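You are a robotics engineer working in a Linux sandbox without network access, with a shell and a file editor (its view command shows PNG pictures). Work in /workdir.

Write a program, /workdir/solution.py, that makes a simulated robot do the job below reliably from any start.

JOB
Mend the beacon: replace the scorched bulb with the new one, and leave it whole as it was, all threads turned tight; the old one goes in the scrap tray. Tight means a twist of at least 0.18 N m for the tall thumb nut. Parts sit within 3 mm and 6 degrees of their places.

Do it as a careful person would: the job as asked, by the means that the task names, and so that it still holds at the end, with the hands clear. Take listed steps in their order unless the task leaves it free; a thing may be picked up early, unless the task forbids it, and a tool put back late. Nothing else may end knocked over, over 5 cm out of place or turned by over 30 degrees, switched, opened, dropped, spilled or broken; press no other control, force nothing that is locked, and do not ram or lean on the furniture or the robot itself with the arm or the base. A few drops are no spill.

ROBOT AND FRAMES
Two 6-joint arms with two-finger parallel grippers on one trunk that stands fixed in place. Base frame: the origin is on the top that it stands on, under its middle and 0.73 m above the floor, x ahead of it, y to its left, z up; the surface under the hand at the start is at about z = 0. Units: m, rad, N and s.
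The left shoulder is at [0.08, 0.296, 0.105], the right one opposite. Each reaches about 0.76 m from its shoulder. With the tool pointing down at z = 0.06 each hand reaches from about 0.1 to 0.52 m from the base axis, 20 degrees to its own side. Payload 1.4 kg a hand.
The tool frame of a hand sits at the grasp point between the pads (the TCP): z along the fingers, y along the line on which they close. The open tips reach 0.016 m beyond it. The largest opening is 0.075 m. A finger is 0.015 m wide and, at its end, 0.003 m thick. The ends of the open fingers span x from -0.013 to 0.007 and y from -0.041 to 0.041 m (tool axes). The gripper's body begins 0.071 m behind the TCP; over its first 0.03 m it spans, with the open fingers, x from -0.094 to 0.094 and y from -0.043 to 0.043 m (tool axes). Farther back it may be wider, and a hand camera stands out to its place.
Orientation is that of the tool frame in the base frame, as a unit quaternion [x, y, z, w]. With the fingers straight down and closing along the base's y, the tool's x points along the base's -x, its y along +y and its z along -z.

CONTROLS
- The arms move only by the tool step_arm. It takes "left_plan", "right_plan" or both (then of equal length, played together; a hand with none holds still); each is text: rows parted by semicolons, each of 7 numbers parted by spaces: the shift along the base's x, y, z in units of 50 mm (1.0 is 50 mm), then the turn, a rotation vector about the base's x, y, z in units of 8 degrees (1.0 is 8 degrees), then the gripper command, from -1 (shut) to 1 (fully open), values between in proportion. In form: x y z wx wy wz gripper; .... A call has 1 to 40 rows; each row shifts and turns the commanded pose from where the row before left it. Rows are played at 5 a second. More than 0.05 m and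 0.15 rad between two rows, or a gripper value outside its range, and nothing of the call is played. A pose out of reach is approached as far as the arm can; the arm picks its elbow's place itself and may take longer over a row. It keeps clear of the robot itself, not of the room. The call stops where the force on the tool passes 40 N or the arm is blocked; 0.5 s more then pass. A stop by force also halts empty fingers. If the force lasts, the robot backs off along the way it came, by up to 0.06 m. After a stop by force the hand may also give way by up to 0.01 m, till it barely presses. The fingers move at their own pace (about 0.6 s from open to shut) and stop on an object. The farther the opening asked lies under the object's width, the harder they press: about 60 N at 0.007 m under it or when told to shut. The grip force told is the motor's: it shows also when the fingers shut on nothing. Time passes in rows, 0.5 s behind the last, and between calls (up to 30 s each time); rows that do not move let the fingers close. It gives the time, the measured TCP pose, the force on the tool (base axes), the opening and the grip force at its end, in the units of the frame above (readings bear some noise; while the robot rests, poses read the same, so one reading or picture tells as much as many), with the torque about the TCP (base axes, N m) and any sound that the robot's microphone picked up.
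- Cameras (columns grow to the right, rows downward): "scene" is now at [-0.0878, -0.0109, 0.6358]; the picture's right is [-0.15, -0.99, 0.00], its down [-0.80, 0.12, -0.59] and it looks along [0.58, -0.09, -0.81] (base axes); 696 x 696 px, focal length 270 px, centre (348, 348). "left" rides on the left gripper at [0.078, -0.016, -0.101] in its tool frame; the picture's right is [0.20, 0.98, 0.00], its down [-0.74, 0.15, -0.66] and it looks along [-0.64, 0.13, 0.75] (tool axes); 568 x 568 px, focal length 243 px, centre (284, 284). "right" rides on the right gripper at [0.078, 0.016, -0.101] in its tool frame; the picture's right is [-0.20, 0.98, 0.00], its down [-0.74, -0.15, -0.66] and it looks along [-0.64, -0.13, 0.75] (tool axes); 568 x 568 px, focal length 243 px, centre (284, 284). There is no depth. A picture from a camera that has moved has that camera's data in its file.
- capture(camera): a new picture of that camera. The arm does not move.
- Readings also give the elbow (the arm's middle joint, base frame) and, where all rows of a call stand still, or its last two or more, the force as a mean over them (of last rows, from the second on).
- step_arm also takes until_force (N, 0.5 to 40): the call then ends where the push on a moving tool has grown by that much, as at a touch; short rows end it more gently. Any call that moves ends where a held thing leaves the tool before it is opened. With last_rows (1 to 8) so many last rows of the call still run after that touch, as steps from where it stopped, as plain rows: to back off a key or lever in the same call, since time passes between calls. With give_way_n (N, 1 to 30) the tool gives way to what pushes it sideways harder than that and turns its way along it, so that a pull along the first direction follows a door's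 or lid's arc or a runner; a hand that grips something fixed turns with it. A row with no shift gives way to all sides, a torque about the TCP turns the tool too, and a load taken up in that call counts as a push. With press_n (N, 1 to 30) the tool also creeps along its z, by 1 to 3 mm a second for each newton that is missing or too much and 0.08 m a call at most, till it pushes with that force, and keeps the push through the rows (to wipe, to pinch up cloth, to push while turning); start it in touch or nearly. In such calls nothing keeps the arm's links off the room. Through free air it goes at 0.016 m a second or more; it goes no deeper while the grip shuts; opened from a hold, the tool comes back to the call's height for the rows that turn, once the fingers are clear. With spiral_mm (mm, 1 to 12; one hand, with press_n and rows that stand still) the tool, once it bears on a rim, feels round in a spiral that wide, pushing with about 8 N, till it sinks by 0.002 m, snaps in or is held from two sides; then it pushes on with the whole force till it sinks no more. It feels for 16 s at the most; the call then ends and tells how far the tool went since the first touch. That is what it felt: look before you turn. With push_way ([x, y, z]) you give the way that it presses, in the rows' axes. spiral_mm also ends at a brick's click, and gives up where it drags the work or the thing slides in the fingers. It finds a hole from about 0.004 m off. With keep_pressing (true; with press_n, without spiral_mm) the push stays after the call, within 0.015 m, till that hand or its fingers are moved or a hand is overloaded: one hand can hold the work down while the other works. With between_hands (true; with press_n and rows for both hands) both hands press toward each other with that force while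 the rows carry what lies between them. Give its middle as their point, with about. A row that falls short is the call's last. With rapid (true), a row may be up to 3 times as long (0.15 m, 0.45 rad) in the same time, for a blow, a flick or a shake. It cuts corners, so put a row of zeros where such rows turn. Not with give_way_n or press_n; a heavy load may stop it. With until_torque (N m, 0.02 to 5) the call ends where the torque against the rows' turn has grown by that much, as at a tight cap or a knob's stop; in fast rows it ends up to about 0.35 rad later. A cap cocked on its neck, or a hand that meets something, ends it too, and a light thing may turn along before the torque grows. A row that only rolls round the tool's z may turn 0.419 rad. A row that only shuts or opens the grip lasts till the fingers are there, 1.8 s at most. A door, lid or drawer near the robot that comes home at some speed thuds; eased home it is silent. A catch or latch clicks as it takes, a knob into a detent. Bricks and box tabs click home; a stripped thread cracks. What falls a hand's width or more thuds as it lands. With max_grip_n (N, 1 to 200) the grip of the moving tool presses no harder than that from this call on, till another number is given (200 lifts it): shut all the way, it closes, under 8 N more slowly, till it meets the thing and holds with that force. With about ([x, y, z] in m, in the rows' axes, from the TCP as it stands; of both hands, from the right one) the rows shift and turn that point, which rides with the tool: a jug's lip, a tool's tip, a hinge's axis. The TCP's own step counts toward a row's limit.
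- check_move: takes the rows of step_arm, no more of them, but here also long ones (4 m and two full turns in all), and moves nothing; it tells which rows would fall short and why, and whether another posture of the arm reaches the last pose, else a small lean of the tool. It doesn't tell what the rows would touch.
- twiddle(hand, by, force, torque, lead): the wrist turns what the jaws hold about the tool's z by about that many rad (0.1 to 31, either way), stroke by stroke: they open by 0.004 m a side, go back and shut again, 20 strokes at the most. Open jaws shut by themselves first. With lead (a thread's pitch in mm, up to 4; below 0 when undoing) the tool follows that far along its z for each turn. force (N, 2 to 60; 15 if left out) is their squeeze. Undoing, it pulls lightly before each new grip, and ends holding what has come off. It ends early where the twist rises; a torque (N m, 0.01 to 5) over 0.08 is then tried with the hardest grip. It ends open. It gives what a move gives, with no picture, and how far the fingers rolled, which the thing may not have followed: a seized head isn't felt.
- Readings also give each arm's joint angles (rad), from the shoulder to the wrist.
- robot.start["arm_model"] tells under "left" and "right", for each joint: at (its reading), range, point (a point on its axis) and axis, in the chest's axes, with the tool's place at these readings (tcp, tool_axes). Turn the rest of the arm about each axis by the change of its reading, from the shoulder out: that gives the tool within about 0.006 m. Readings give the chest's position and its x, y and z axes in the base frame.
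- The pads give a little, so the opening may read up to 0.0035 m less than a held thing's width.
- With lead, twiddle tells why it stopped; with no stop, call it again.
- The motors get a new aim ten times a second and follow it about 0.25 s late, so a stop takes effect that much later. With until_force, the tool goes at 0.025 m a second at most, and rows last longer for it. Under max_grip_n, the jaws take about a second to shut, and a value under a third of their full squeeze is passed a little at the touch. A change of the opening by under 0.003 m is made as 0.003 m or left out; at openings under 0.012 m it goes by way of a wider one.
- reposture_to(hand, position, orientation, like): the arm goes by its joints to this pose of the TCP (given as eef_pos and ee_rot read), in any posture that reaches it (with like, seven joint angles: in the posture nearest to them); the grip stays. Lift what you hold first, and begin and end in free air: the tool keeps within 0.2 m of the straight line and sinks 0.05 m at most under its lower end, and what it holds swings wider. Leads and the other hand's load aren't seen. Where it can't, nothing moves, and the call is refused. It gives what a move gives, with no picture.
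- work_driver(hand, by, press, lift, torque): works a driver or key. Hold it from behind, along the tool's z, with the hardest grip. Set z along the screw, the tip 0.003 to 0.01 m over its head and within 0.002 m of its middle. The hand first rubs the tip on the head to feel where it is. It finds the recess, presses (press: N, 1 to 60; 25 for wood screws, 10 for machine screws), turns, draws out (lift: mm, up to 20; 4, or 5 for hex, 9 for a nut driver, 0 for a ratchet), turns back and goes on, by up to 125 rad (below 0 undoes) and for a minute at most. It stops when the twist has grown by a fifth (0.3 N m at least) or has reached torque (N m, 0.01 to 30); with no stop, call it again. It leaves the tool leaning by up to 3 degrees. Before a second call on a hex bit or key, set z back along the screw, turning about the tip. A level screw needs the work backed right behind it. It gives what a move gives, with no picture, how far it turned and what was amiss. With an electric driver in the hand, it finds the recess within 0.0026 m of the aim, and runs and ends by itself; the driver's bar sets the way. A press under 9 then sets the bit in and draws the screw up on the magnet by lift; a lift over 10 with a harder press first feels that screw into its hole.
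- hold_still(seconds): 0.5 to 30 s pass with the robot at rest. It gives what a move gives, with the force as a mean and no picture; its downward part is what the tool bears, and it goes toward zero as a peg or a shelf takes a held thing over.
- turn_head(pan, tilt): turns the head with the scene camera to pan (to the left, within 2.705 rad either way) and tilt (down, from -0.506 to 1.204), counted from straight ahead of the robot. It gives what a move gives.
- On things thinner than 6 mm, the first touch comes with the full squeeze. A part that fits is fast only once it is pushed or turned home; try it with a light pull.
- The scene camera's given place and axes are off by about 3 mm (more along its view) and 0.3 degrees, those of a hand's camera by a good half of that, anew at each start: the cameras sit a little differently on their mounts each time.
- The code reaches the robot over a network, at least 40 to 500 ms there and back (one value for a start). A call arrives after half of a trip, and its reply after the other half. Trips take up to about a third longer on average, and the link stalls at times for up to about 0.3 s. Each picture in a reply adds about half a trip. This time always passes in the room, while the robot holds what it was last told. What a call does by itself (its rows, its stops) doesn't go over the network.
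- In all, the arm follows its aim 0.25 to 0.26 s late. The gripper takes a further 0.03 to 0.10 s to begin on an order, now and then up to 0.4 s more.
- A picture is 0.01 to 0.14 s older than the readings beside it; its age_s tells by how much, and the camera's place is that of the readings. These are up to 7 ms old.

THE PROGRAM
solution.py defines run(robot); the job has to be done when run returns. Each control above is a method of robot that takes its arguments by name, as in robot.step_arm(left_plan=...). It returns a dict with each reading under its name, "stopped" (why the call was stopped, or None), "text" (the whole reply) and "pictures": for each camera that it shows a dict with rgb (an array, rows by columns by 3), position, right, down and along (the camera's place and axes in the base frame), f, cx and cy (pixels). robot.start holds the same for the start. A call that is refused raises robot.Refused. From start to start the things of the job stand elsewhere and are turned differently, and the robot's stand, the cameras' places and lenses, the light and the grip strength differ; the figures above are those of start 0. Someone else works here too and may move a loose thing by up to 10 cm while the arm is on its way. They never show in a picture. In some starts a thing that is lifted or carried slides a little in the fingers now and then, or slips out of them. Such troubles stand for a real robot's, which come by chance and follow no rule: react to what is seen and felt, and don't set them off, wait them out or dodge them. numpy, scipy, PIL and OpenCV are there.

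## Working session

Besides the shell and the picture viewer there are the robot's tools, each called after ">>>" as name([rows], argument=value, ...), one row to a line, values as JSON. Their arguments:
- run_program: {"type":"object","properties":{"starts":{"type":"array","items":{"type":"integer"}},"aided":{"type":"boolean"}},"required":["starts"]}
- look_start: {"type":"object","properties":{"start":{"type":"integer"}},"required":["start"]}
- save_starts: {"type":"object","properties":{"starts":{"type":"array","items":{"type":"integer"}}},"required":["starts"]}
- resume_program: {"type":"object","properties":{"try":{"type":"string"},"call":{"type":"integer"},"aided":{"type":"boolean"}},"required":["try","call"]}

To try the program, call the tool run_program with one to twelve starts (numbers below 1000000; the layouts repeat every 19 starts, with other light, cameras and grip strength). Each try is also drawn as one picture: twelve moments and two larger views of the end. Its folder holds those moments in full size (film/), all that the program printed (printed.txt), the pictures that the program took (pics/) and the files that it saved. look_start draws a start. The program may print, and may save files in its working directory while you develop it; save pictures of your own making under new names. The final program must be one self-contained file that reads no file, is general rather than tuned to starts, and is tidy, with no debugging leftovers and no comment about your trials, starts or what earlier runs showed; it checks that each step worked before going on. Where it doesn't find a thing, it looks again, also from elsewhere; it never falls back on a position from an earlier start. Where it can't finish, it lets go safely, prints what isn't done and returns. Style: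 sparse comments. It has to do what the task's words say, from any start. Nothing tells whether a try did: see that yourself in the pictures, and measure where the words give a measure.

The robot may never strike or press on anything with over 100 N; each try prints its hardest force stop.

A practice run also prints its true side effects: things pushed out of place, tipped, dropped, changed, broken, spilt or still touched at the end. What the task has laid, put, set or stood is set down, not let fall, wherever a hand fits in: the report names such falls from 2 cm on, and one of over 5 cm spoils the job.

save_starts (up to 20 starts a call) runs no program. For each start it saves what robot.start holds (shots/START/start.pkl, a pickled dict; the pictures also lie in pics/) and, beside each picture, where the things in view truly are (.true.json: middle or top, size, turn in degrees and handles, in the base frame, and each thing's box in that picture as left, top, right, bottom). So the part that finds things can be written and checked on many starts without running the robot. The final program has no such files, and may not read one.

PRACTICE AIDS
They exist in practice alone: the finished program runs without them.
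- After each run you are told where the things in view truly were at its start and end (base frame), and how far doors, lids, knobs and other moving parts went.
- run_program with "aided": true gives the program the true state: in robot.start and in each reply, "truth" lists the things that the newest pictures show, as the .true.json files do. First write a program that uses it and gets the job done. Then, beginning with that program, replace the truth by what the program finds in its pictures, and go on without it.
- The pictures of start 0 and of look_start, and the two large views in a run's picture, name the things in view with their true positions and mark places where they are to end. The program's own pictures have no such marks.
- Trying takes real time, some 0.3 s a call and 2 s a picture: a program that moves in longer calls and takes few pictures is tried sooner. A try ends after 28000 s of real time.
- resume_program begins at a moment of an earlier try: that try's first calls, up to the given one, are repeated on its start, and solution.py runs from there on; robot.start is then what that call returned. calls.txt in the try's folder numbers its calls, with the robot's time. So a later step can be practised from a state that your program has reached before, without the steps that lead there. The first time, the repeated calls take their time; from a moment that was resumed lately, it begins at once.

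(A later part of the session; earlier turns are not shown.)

View /workdir/v/z0.png

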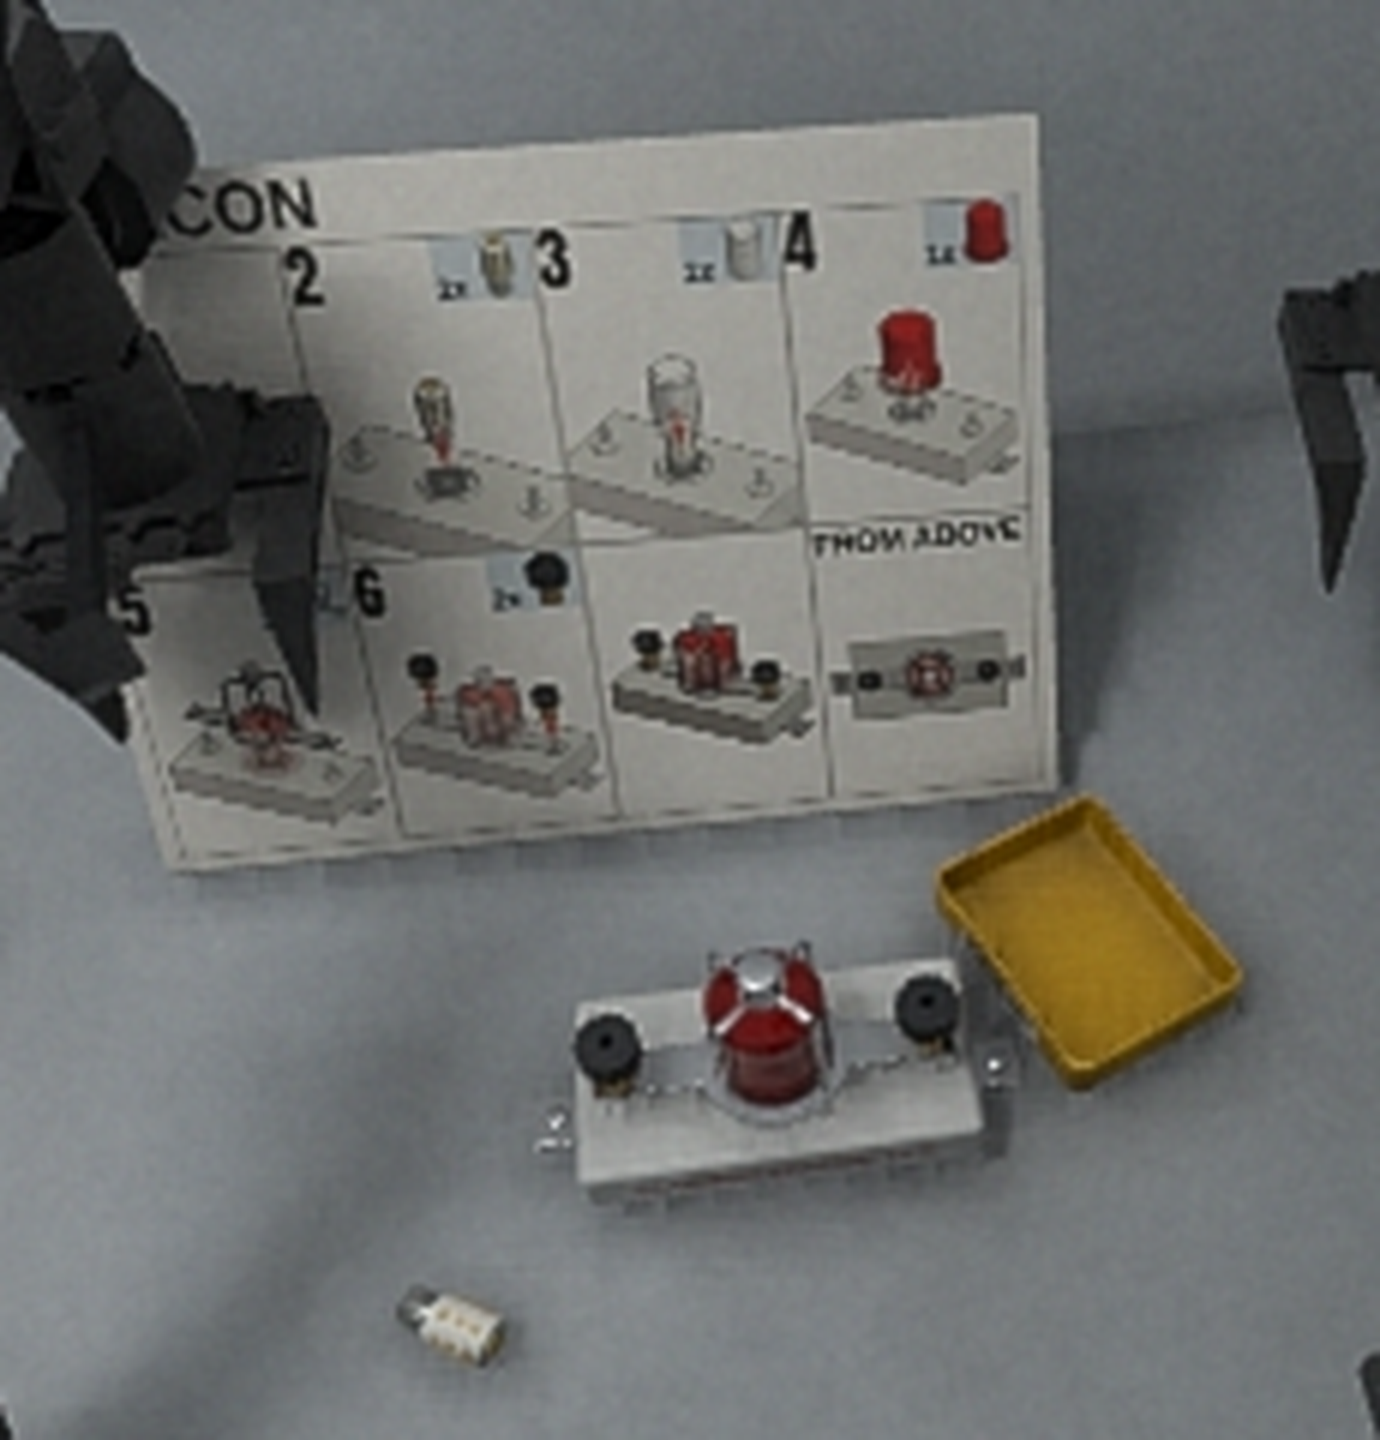

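View /workdir/v/sc0.png

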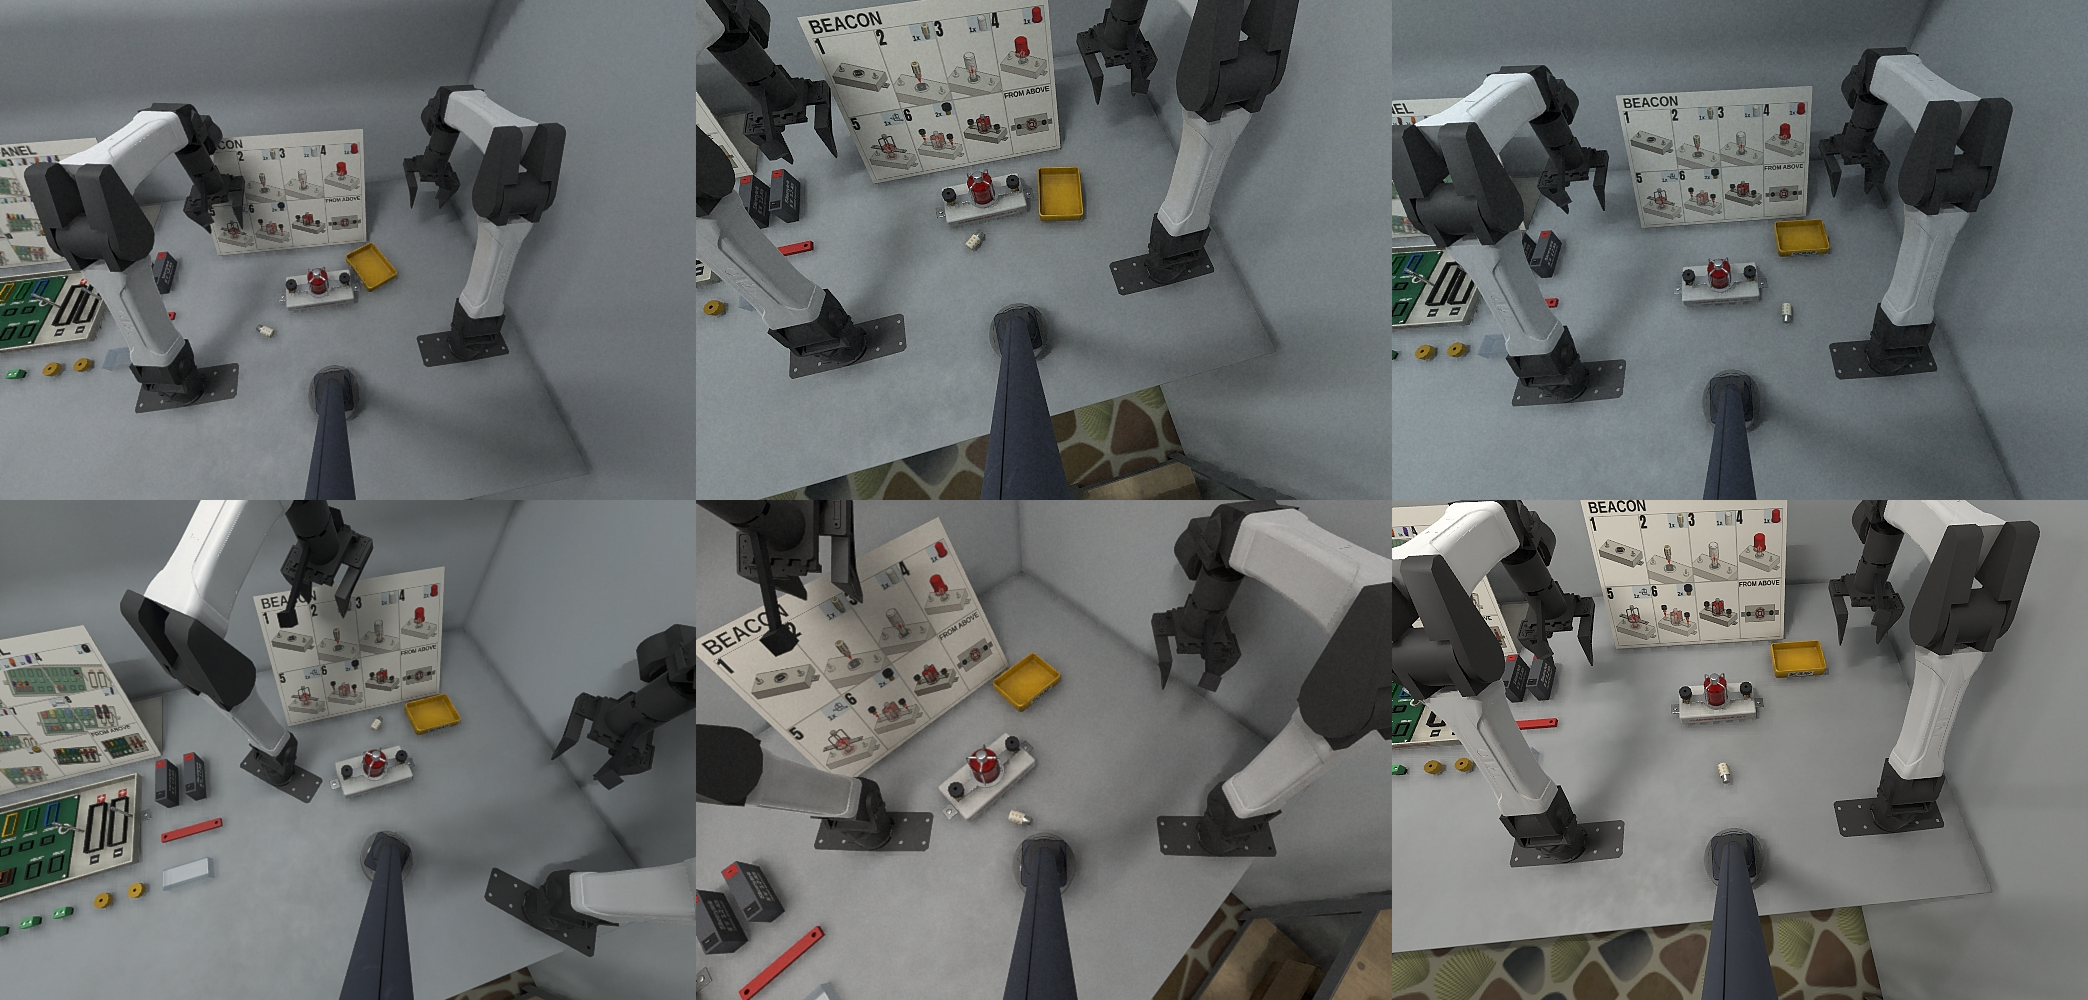

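View /workdir/v/sc6.png

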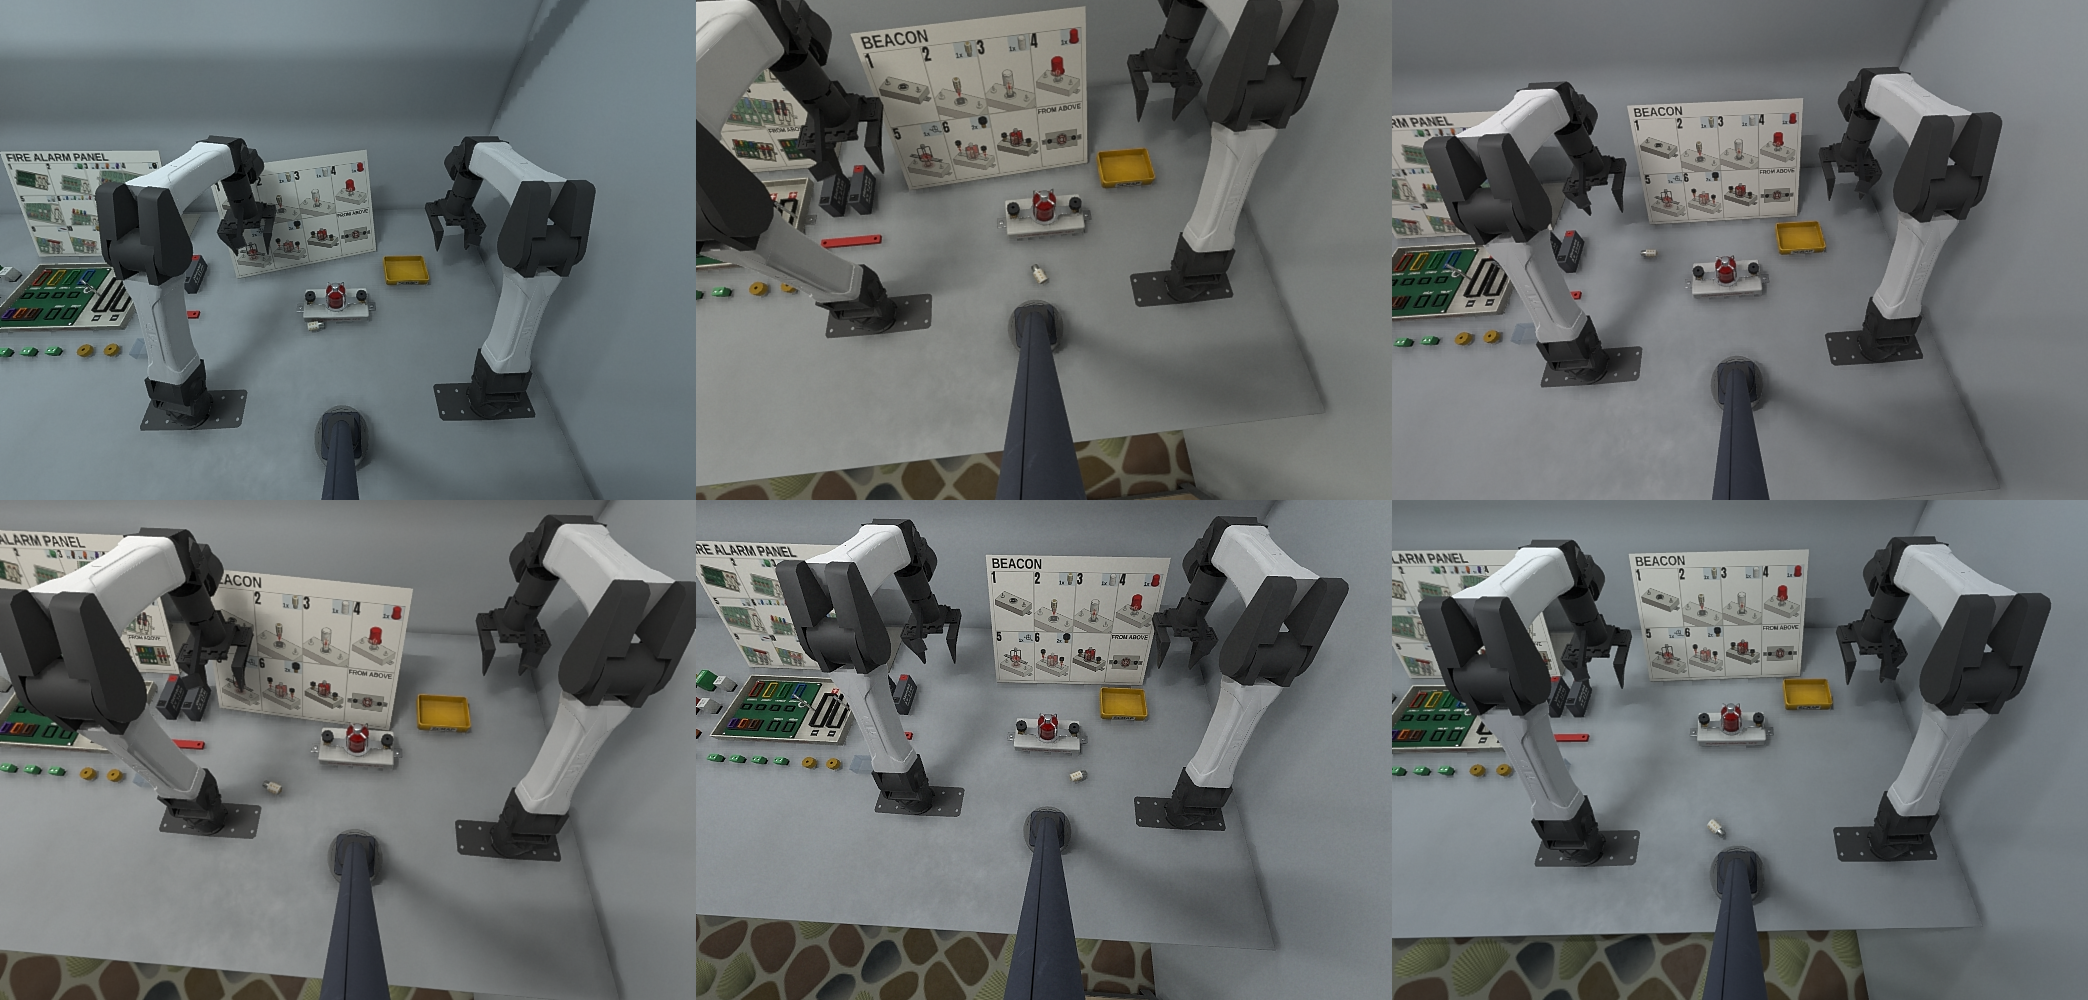

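View /workdir/v/sc12.png

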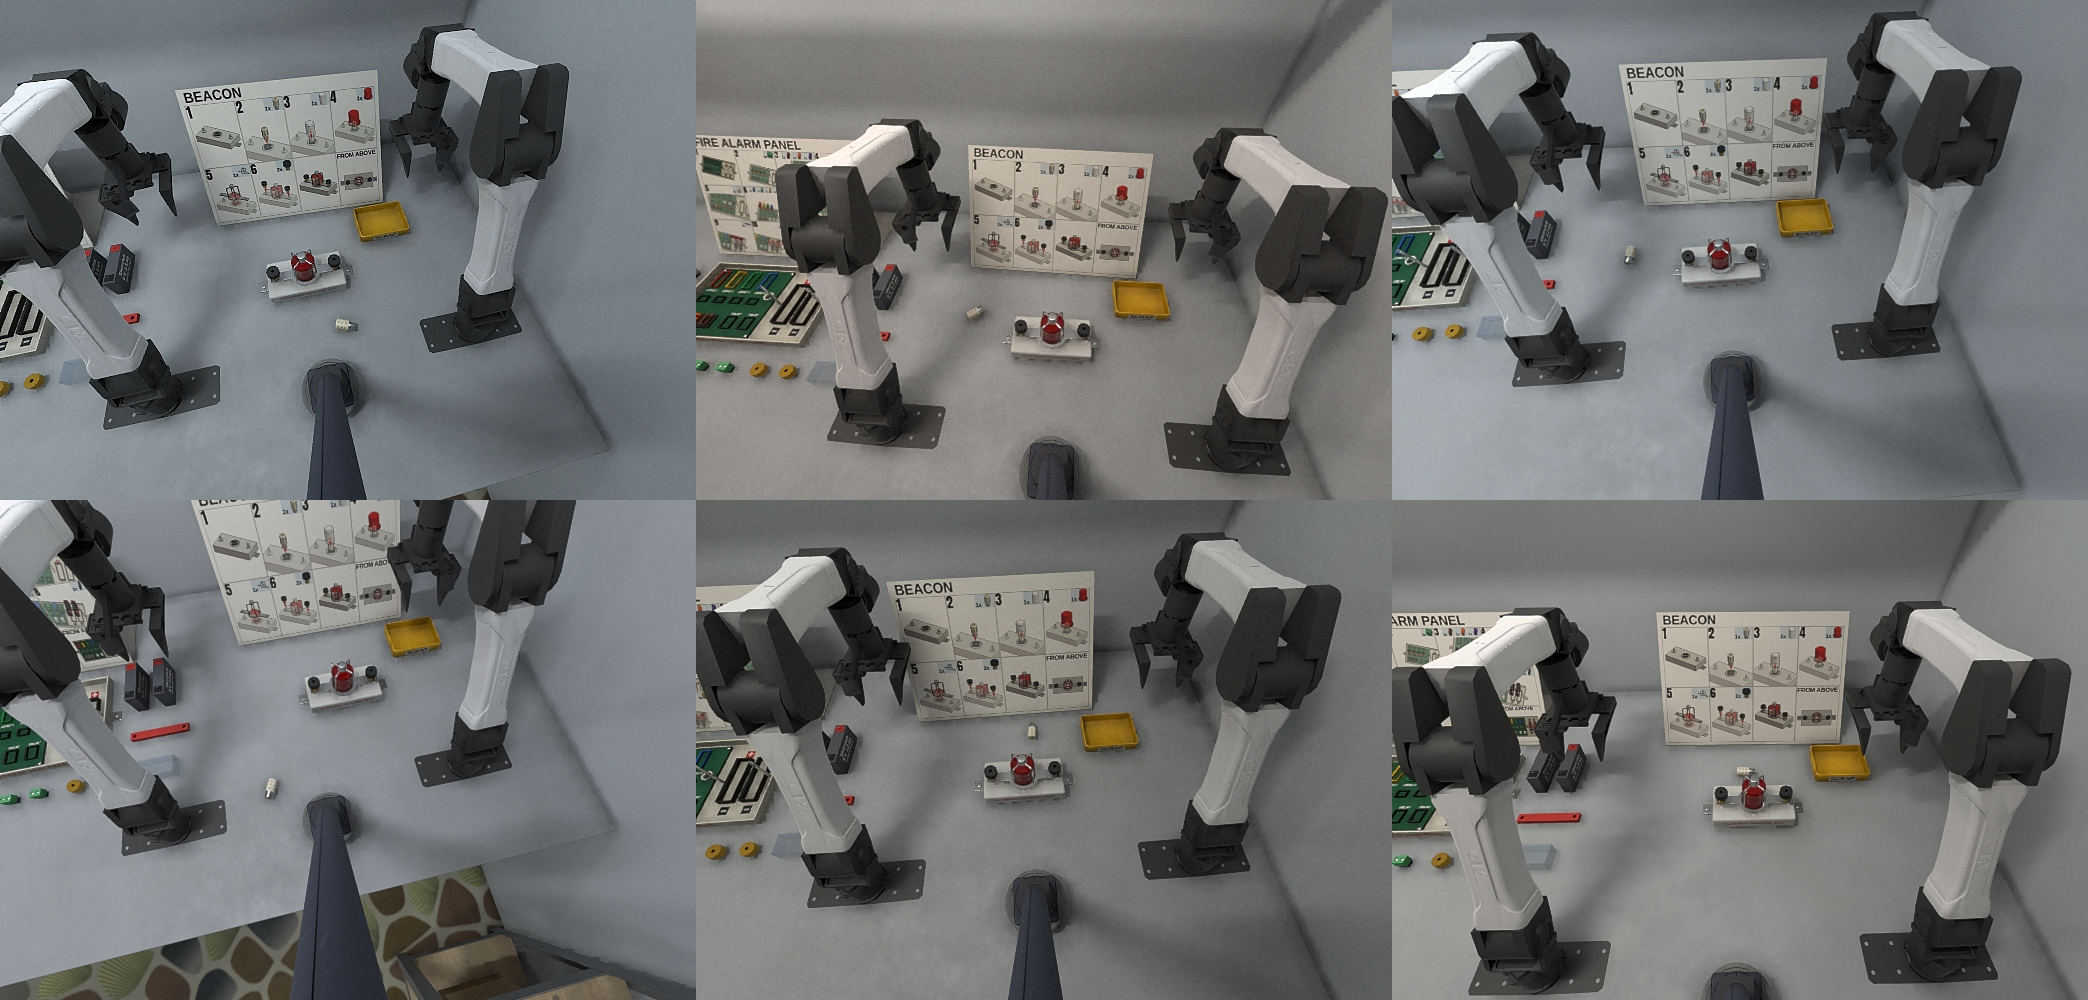

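```bash
cd /workdir; cat > solution.py <<'EOF'
import numpy as np, os, pickle, time
from scipy.spatial.transform import Rotation as Rot
DOWN=np.array([[-1,0,0],[0,1,0],[0,0,-1.]])
def Rz(a): return Rot.from_rotvec([0,0,a]).as_matrix()
def Ry(a): return Rot.from_rotvec([0,a,0]).as_matrix()
def run(robot):
    print(os.getcwd(), os.path.exists('/workdir/shots'), [m for m in dir(robot) if not m.startswith('_')])
    st={'r':robot.start}
    print(robot.start.get('truth'))
    def pose(h):
        r=st['r']; return np.array(r[h+'_eef_pos']), Rot.from_quat(r[h+'_ee_rot']).as_matrix()
    def go(h,p,R,g=1):
        p0,R0=pose(h)
        d=np.array(p)-p0; w=Rot.from_matrix(R@R0.T).as_rotvec()
        n=int(max(np.linalg.norm(d)/0.03,np.linalg.norm(w)/0.12))+1
        row=' '.join('%.4f'%v for v in list(d/n/0.05)+list(w/n/np.radians(8))+[g])
        r=robot.step_arm(**{h+'_plan':';'.join([row]*n)})
        st['r']=r
        p1,R1=pose(h)
        print('go',np.round(p,4),'err',np.round(p1-p,4),np.round(np.degrees(Rot.from_matrix(R1@R.T).as_rotvec()),2),r['stopped'],list(r.get('pictures',{})),r['t'])
        return r
    r=go('right',[0.3,-0.25,0.2],DOWN)
    print(r['text']); print(r.keys())
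    for p,R in [([0.34,-0.08,0.2],Ry(-0.5)@DOWN),([0.38,-0.08,0.15],Ry(-0.5)@DOWN),([0.38,0.08,0.15],Ry(-0.5)@DOWN),([0.38,0.08,0.22],Ry(-0.5)@DOWN),([0.25,0.01,0.16],DOWN),([0.25,0.01,0.13],DOWN),([0.24,-0.054,0.11],DOWN)]:
        go('right',p,R)
        r=robot.capture(camera='right')
    print(r['text']); print(r.keys()); print(r.get('truth'))
    for i in range(3):
        r=robot.step_arm(right_plan='0 0 0 0 0 0 1'); print(r['right_eef_pos'],r['right_ee_rot'],r['t'])
    for i in range(5):
        r=robot.step_arm(right_plan='0.02 0 0 0 0 0 1'); print(r['right_eef_pos'],r['right_ee_rot'],r['t'])
    for i in range(5):
        r=robot.step_arm(right_plan='0 0 0.02 0 0 0 1'); print(r['right_eef_pos'],r['right_ee_rot'],r['t'])
EOF
```

```text
(no output)
```

>>> run_program(starts=[2], aided=true)

```text
start 2: the program ran to its end; ended at 28 s after 28 calls; force stops 0; side effects: none; picture: runs/002_start2/film.png
truly, at the start (base frame, m): red lens middle [0.24, 0.01, 0.055], turned -90.0 degrees; wire guard middle [0.24, 0.01, 0.067], turned -90.0 degrees; new bulb middle [0.161, -0.125, 0.01], turned -11.0 degrees; tall thumb nut middle [0.24, 0.074, 0.049], turned -90.0 degrees; tall thumb nut middle [0.24, -0.054, 0.049], turned -90.0 degrees; scrap tray inside top [0.35, -0.19, 0.004], turned -90.0 degrees; standby battery middle [0.34, 0.405, 0.029], turned -90.0 degrees; scrap tray middle [0.35, -0.19, 0.013], turned -90.0 degrees; standby battery middle [0.34, 0.465, 0.029], turned -90.0 degrees; red clamp bar middle [0.225, 0.425, 0.005], turned -90.0 degrees; clear fuse cover middle [0.135, 0.43, 0.015], turned -90.0 degrees; leaflet middle [0.516, -0.007, 0.133], turned -89.0 degrees; brass thumb nut middle [0.135, 0.53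, 0.009], turned 90.0 degrees; brass thumb nut middle [0.135, 0.59, 0.009], turned 90.0 degrees; leaflet middle [0.529, 0.7, 0.133], turned -90.0 degrees
truly, at the end (base frame, m): red lens middle [0.24, 0.01, 0.055], turned -90.0 degrees; wire guard middle [0.24, 0.01, 0.067], turned -90.0 degrees; new bulb middle [0.161, -0.125, 0.01], turned -11.0 degrees; tall thumb nut middle [0.24, 0.074, 0.049], turned -90.0 degrees; tall thumb nut middle [0.24, -0.054, 0.049], turned -90.0 degrees; scrap tray inside top [0.35, -0.19, 0.004], turned -90.0 degrees; standby battery middle [0.34, 0.405, 0.029], turned -90.0 degrees; standby battery middle [0.34, 0.465, 0.029], turned -90.0 degrees; scrap tray middle [0.35, -0.19, 0.013], turned -90.0 degrees; red clamp bar middle [0.225, 0.425, 0.005], turned -90.0 degrees; leaflet middle [0.516, -0.007, 0.133], turned -89.0 degrees; clear fuse cover middle [0.135, 0.43, 0.015], turned -90.0 degrees; brass thumb nut middle [0.135, 0.53, 0.009], turned 90.0 degrees; brass thumb nut middle [0.135, 0.59, 0.009], turned 90.0 degrees; leaflet middle [0.529, 0.7, 0.133], turned -90.0 degrees
[0.02, 0.02, 0.04], 'yaw': -11.0, 'tilt': 90, 'foot_top_z': [0.0, 0.02]}, {'name': 'tall thumb nut', 'centre': [0.24, 0.074, 0.049], 'size': [0.026, 0.026, 0.028], 'yaw': -90.0, 'tilt': 0, 'foot_top_z': [0.035, 0.063]}, {'name': 'tall thumb nut', 'centre': [0.24, -0.054, 0.049], 'size': [0.026, 0.026, 0.028], 'yaw': -90.0, 'tilt': 0, 'foot_top_z': [0.035, 0.063]}, {'name': 'scrap tray inside', 'top': [0.35, -0.19, 0.004], 'size': [0.108, 0.078], 'yaw': -90.0}, {'name': 'standby battery', 'centre': [0.34, 0.405, 0.029], 'size': [0.024, 0.097, 0.057], 'yaw': -90.0, 'tilt': 0, 'foot_top_z': [0.0, 0.057]}, {'name': 'standby battery', 'centre': [0.34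, 0.465, 0.029], 'size': [0.024, 0.097, 0.057], 'yaw': -90.0, 'tilt': 0, 'foot_top_z': [0.0, 0.057]}, {'name': 'scrap tray', 'centre': [0.35, -0.19, 0.013], 'size': [0.12, 0.09, 0.026], 'yaw': -90.0, 'tilt': 0, 'foot_top_z': [0.0, 0.026]}, {'name': 'red clamp bar', 'centre': [0.225, 0.425, 0.005], 'size': [0.123, 0.018, 0.01], 'yaw': -90.0, 'tilt': 0, 'foot_top_z': [0.0, 0.01]}, {'name': 'leaflet', 'centre': [0.516, -0.007, 0.133], 'size': [0.42, 0.193, 0.265], 'yaw': -89.0, 'tilt': 0, 'foot_top_z': [0.0, 0.265]}, {'name': 'clear fuse cover', 'centre': [0.135, 0.43, 0.015], 'size': [0.084, 0.038, 0.031], 'yaw': -90.0, 'tilt': 0, 'foot_top_z': [0.0, 0.031]}, {'name': 'brass thumb nut', 'centre': [0.135, 0.53, 0.009], 'size': [0.026, 0.026, 0.018], 'yaw': 90.0, 'tilt': 0, 'foot_top_z': [0.0, 0.018]}, {'name': 'brass thumb nut', 'centre': [0.135, 0.59, 0.009], 'size': [0.026, 0.026, 0.018], 'yaw': 90.0, 'tilt': 0, 'foot_top_z': [0.0, 0.018]}, {'name': 'leaflet', 'centre': [0.529, 0.7, 0.133], 'size': [0.42, 0.193, 0.265], 'yaw': -90.0, 'tilt': 0, 'foot_top_z': [0.0, 0.265]}]
[0.2402, -0.0501, 0.1119] [0.002, 1.0, 0.009, -0.002] 15.9
[0.2402, -0.0501, 0.1119] [0.002, 1.0, 0.009, -0.002] 16.9
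[0.2402, -0.0502, 0.1119] [0.002, 1.0, 0.008, -0.002] 17.8
[0.2399, -0.0508, 0.1117] [0.002, 1.0, 0.007, -0.003] 18.7
[0.2396, -0.0525, 0.1123] [0.001, 1.0, 0.005, -0.004] 19.7
[0.2406, -0.0526, 0.1123] [0.001, 1.0, 0.005, -0.004] 20.6
[0.2409, -0.0526, 0.1124] [0.001, 1.0, 0.006, -0.004] 21.6
[0.2424, -0.0522, 0.113] [0.001, 1.0, 0.006, -0.004] 22.5
[0.2418, -0.0523, 0.1138] [-0.001, 1.0, 0.006, -0.004] 23.5
[0.2426, -0.0525, 0.115] [0.0, 1.0, 0.006, -0.004] 24.4
[0.2427, -0.053, 0.1155] [0.001, 1.0, 0.005, -0.003] 25.4
[0.2428, -0.0523, 0.1172] [0.0, 1.0, 0.006, -0.003] 26.5
[0.2431, -0.0527, 0.118] [0.0, 1.0, 0.006, -0.003] 27.6
```

```bash
cd /workdir; ls runs/002_start2 runs/002_start2/*/; cut -c1-600 runs/002_start2/printed.txt | head -70; cat runs/002_start2/calls.txt | cut -c1-200 | head -8
```

```text
runs/002_start2:
calls.txt
film
film.png
pics
printed.txt
solution.py

runs/002_start2/film/:
00_0s.png
01_6s.png
02_6s.png
03_11s.png
04_11s.png
05_17s.png
06_17s.png
07_22s.png
08_22s.png
09_28s.png
10_28s.png
11_28s.png

runs/002_start2/pics/:
000_left.json
000_left.png
000_right.json
000_right.png
000_scene.json
000_scene.png
003_right.json
003_right.png
006_right.json
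006_right.png
008_right.json
008_right.png
010_right.json
010_right.png
013_right.json
013_right.png
015_right.json
015_right.png
017_right.json
017_right.png
/workdir/runs/002_start2 True ['Refused', 'start']
[{'name': 'red lens', 'centre': [0.24, 0.01, 0.055], 'size': [0.058, 0.058, 0.054], 'yaw': -90.0, 'tilt': 0, 'foot_top_z': [0.028, 0.082]}, {'name': 'wire guard', 'centre': [0.24, 0.01, 0.067], 'size': [0.148, 0.062, 0.071], 'yaw': -90.0, 'tilt': 0, 'foot_top_z': [0.032, 0.103]}, {'name': 'new bulb', 'centre': [0.161, -0.125, 0.01], 'size': [0.02, 0.02, 0.04], 'yaw': -11.0, 'tilt': 90, 'foot_top_z': [0.0, 0.02]}, {'name': 'tall thumb nut', 'centre': [0.24, 0.074, 0.049], 'size': [0.026, 0.026, 0.028], 'yaw': -90.0, 'tilt': 0, 'foot_top_z': [0.035, 0.063]}, {'name': 'tall thumb nut', 'centre': 
go [ 0.3  -0.25  0.2 ] err [ 0.0327 -0.0144 -0.028 ] [ 0.34  0.11 -0.11] None [] 1.6
t: 1.6
left_eef_pos: [0.3968, 0.2962, 0.1172]
left_ee_rot: [0.001, 1.0, -0.003, -0.007]
left_contact_force: [0.4, 0.1, 0.4]
left_ft_torque: [-0.02, 0.02, -0.01]
left_gripper_width: 0.075
left_gripper_force: 0.1
left_joint angles: [0.009, 0.438, 0.0, 1.321, 1.395, 1.566, 0.007]
left_elbow: [0.1919, 0.299, 0.344]
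right_eef_pos: [0.3327, -0.2644, 0.172]
right_ee_rot: [0.001, 1.0, 0.003, -0.001]
right_contact_force: [3.4, 0.3, 1.2]
right_ft_torque: [0.02, -0.05, 0.02]
right_gripper_width: 0.075
right_gripper_force: 0.0
right_joint angles: [0.108, 0.195, 0.0, 1.422, 1.524, 1.566, 0.11]
right_elbow: [0.1309, -0.292, 0.3641]
right hand out of reach, approached as far as the arm can: row 4 (row 4: joint 4 at its end (1 is at the shoulder); short by 0.016 m and 0.0 rad)
right joints allow a turn about the tool's z of: [1.92, -2.269]
chest position: [0.0001, -0.0, 0.1052]
chest axes: [[1.0, 0.0, 0.0], [0.0, 1.0, 0.0], [0.0, 0.0, 1.0]]
head pan, tilt: [-0.079, 0.97]
dict_keys(['stopped', 'text', 't', 'left_eef_pos', 'left_ee_rot', 'left_contact_force', 'left_ft_torque', 'left_gripper_width', 'left_gripper_force', 'left_joint angles', 'left_elbow', 'right_eef_pos', 'right_ee_rot', 'right_contact_force', 'right_ft_torque', 'right_gripper_width', 'right_gripper_force', 'right_joint angles', 'right_elbow', 'right hand out of reach, approached as far as the arm can', "right joints allow a turn about the tool's z of", 'chest position', 'chest axes', 'head pan, tilt', 'truth', 'pictures'])
go [ 0.34 -0.08  0.2 ] err [-0.0043 -0.003   0.    ] [-0.5   0.52  0.11] None [] 3.8
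go [ 0.38 -0.08  0.15] err [0.001  0.0014 0.0066] [ 0.34 -0.9  -0.39] None [] 5.5
go [0.38 0.08 0.15] err [ 0.0006  0.0005 -0.0034] [0.03 0.52 0.36] None [] 7.9
go [0.38 0.08 0.22] err [ 0.0001 -0.0009 -0.0693] [-0.06  0.41  0.22] None [] 9.2
go [0.25 0.01 0.16] err [ 0.0335  0.0184 -0.0059] [-0.11 -8.02  0.34] None [] 11.3
go [0.25 0.01 0.13] err [ 0.0015 -0.0003  0.0006] [ 0.34 -0.11 -0.34] None [] 12.9
go [ 0.24  -0.054  0.11 ] err [0.0029 0.0069 0.0024] [ 1.72 -0.46 -0.23] None [] 14.6
taken
dict_keys(['stopped', 'text', 'taken', 'truth', 'pictures'])
[{'name': 'red lens', 'centre': [0.24, 0.01, 0.055], 'size': [0.058, 0.058, 0.054], 'yaw': -90.0, 'tilt': 0, 'foot_top_z': [0.028, 0.082]}, {'name': 'wire guard', 'centre': [0.24, 0.01, 0.067], 'size': [0.148, 0.062, 0.071], 'yaw': -90.0, 'tilt': 0, 'foot_top_z': [0.032, 0.103]}, {'name': 'new bulb', 'centre': [0.161, -0.125, 0.01], 'size': [0.02, 0.02, 0.04], 'yaw': -11.0, 'tilt': 90, 'foot_top_z': [0.0, 0.02]}, {'name': 'tall thumb nut', 'centre': [0.24, 0.074, 0.049], 'size': [0.026, 0.026, 0.028], 'yaw': -90.0, 'tilt': 0, 'foot_top_z': [0.035, 0.063]}, {'name': 'tall thumb nut', 'centre': 
[0.2402, -0.0501, 0.1119] [0.002, 1.0, 0.009, -0.002] 15.9
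[0.2402, -0.0501, 0.1119] [0.002, 1.0, 0.009, -0.002] 16.9
[0.2402, -0.0502, 0.1119] [0.002, 1.0, 0.008, -0.002] 17.8
[0.2399, -0.0508, 0.1117] [0.002, 1.0, 0.007, -0.003] 18.7
[0.2396, -0.0525, 0.1123] [0.001, 1.0, 0.005, -0.004] 19.7
[0.2406, -0.0526, 0.1123] [0.001, 1.0, 0.005, -0.004] 20.6
[0.2409, -0.0526, 0.1124] [0.001, 1.0, 0.006, -0.004] 21.6
[0.2424, -0.0522, 0.113] [0.001, 1.0, 0.006, -0.004] 22.5
[0.2418, -0.0523, 0.1138] [-0.001, 1.0, 0.006, -0.004] 23.5
[0.2426, -0.0525, 0.115] [0.0, 1.0, 0.006, -0.004] 24.4
[0.2427, -0.053, 0.1155] [0.001, 1.0, 0.005, -0.003] 25.4
[0.2428, -0.0523, 0.1172] [0.0, 1.0, 0.006, -0.003] 26.5
[0.2431, -0.0527, 0.118] [0.0, 1.0, 0.006, -0.003] 27.6
1 1.6 s step_arm
2 3.8 s step_arm
3 4.0 s capture
4 5.5 s step_arm
5 5.8 s capture
6 7.9 s step_arm
7 8.1 s capture
8 9.2 s step_arm
```

```bash
cd /workdir; cat > mont.py <<'EOF'
import sys
from PIL import Image, ImageDraw
def mont(files,out,cols=3,scale=1,crop=None,rot=False):
    ims=[]
    for f in files:
        im=Image.open(f).convert('RGB')
        if crop: im=im.crop(crop)
        if rot: im=im.rotate(180)
        im=im.resize((int(im.width*scale),int(im.height*scale)),Image.LANCZOS)
        ImageDraw.Draw(im).text((3,3),f.split('/')[-1],fill=(255,255,0))
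        ims.append(im)
    w=max(i.width for i in ims);h=max(i.height for i in ims)
    cols=min(cols,len(ims))
    W=Image.new('RGB',(w*cols,h*((len(ims)+cols-1)//cols)))
    for i,im in enumerate(ims): W.paste(im,((i%cols)*w,(i//cols)*h))
    W.save(out)
if __name__=='__main__':
    import argparse
    a=argparse.ArgumentParser();a.add_argument('files',nargs='+');a.add_argument('-o',default='v/m.png');a.add_argument('-c',type=int,default=3);a.add_argument('-s',type=float,default=1);a.add_argument('--crop');a.add_argument('-r',action='store_true')
    x=a.parse_args();mont(x.files,x.o,x.c,x.s,tuple(map(int,x.crop.split(','))) if x.crop else None,x.r)
EOF
P=runs/002_start2/pics; python mont.py $P/003_right.png $P/006_right.png $P/008_right.png  -r -s 1.2 -o v/m1.png; python mont.py $P/013_right.png $P/015_right.png $P/017_right.png -s 2 --crop 120,0,450,330 -o v/m2.png
```

```text
(no output)
```

View /workdir/v/m1.png

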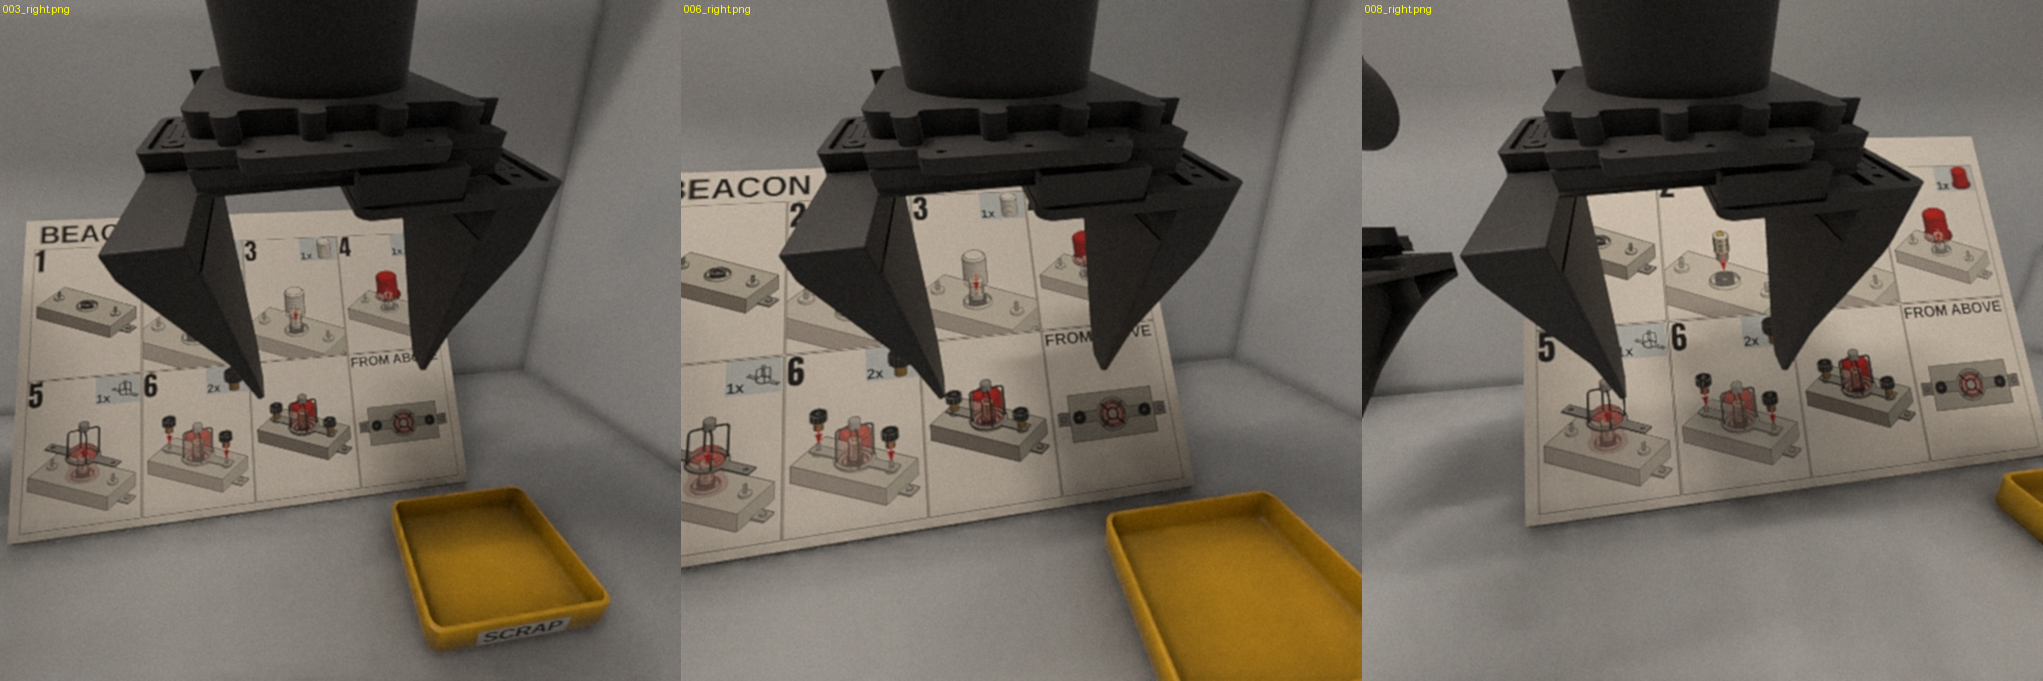

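View /workdir/v/m2.png

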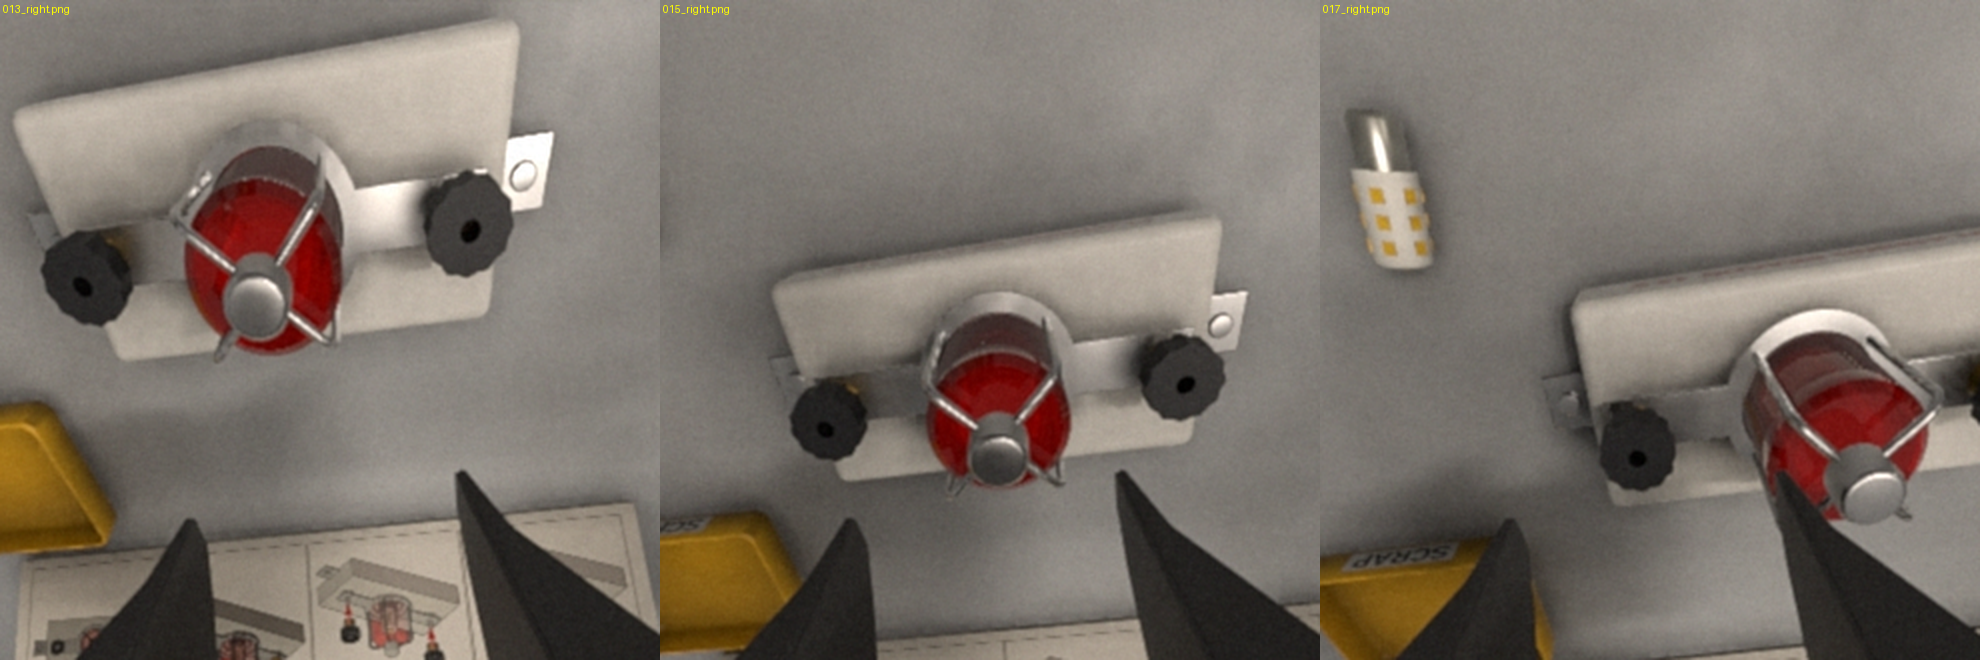

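```bash
cd /workdir; python -c "
from PIL import Image
P='runs/002_start2/pics/'
a=Image.open(P+'006_right.png').rotate(180);b=Image.open(P+'008_right.png').rotate(180);c=Image.open(P+'003_right.png').rotate(180)
W=Image.new('RGB',(1800,1200))
for i,(im,x,y) in enumerate([(a,0,190),(b,260,180),(a,200,190),(b,430,150),(b,160,310),(a,205,305)]):
    W.paste(im.crop((x,y,x+100,y+100)).resize((600,600),Image.LANCZOS),((i%3)*600,(i//3)*600))
W.save('v/m.png')"
```

```text
(no output)
```

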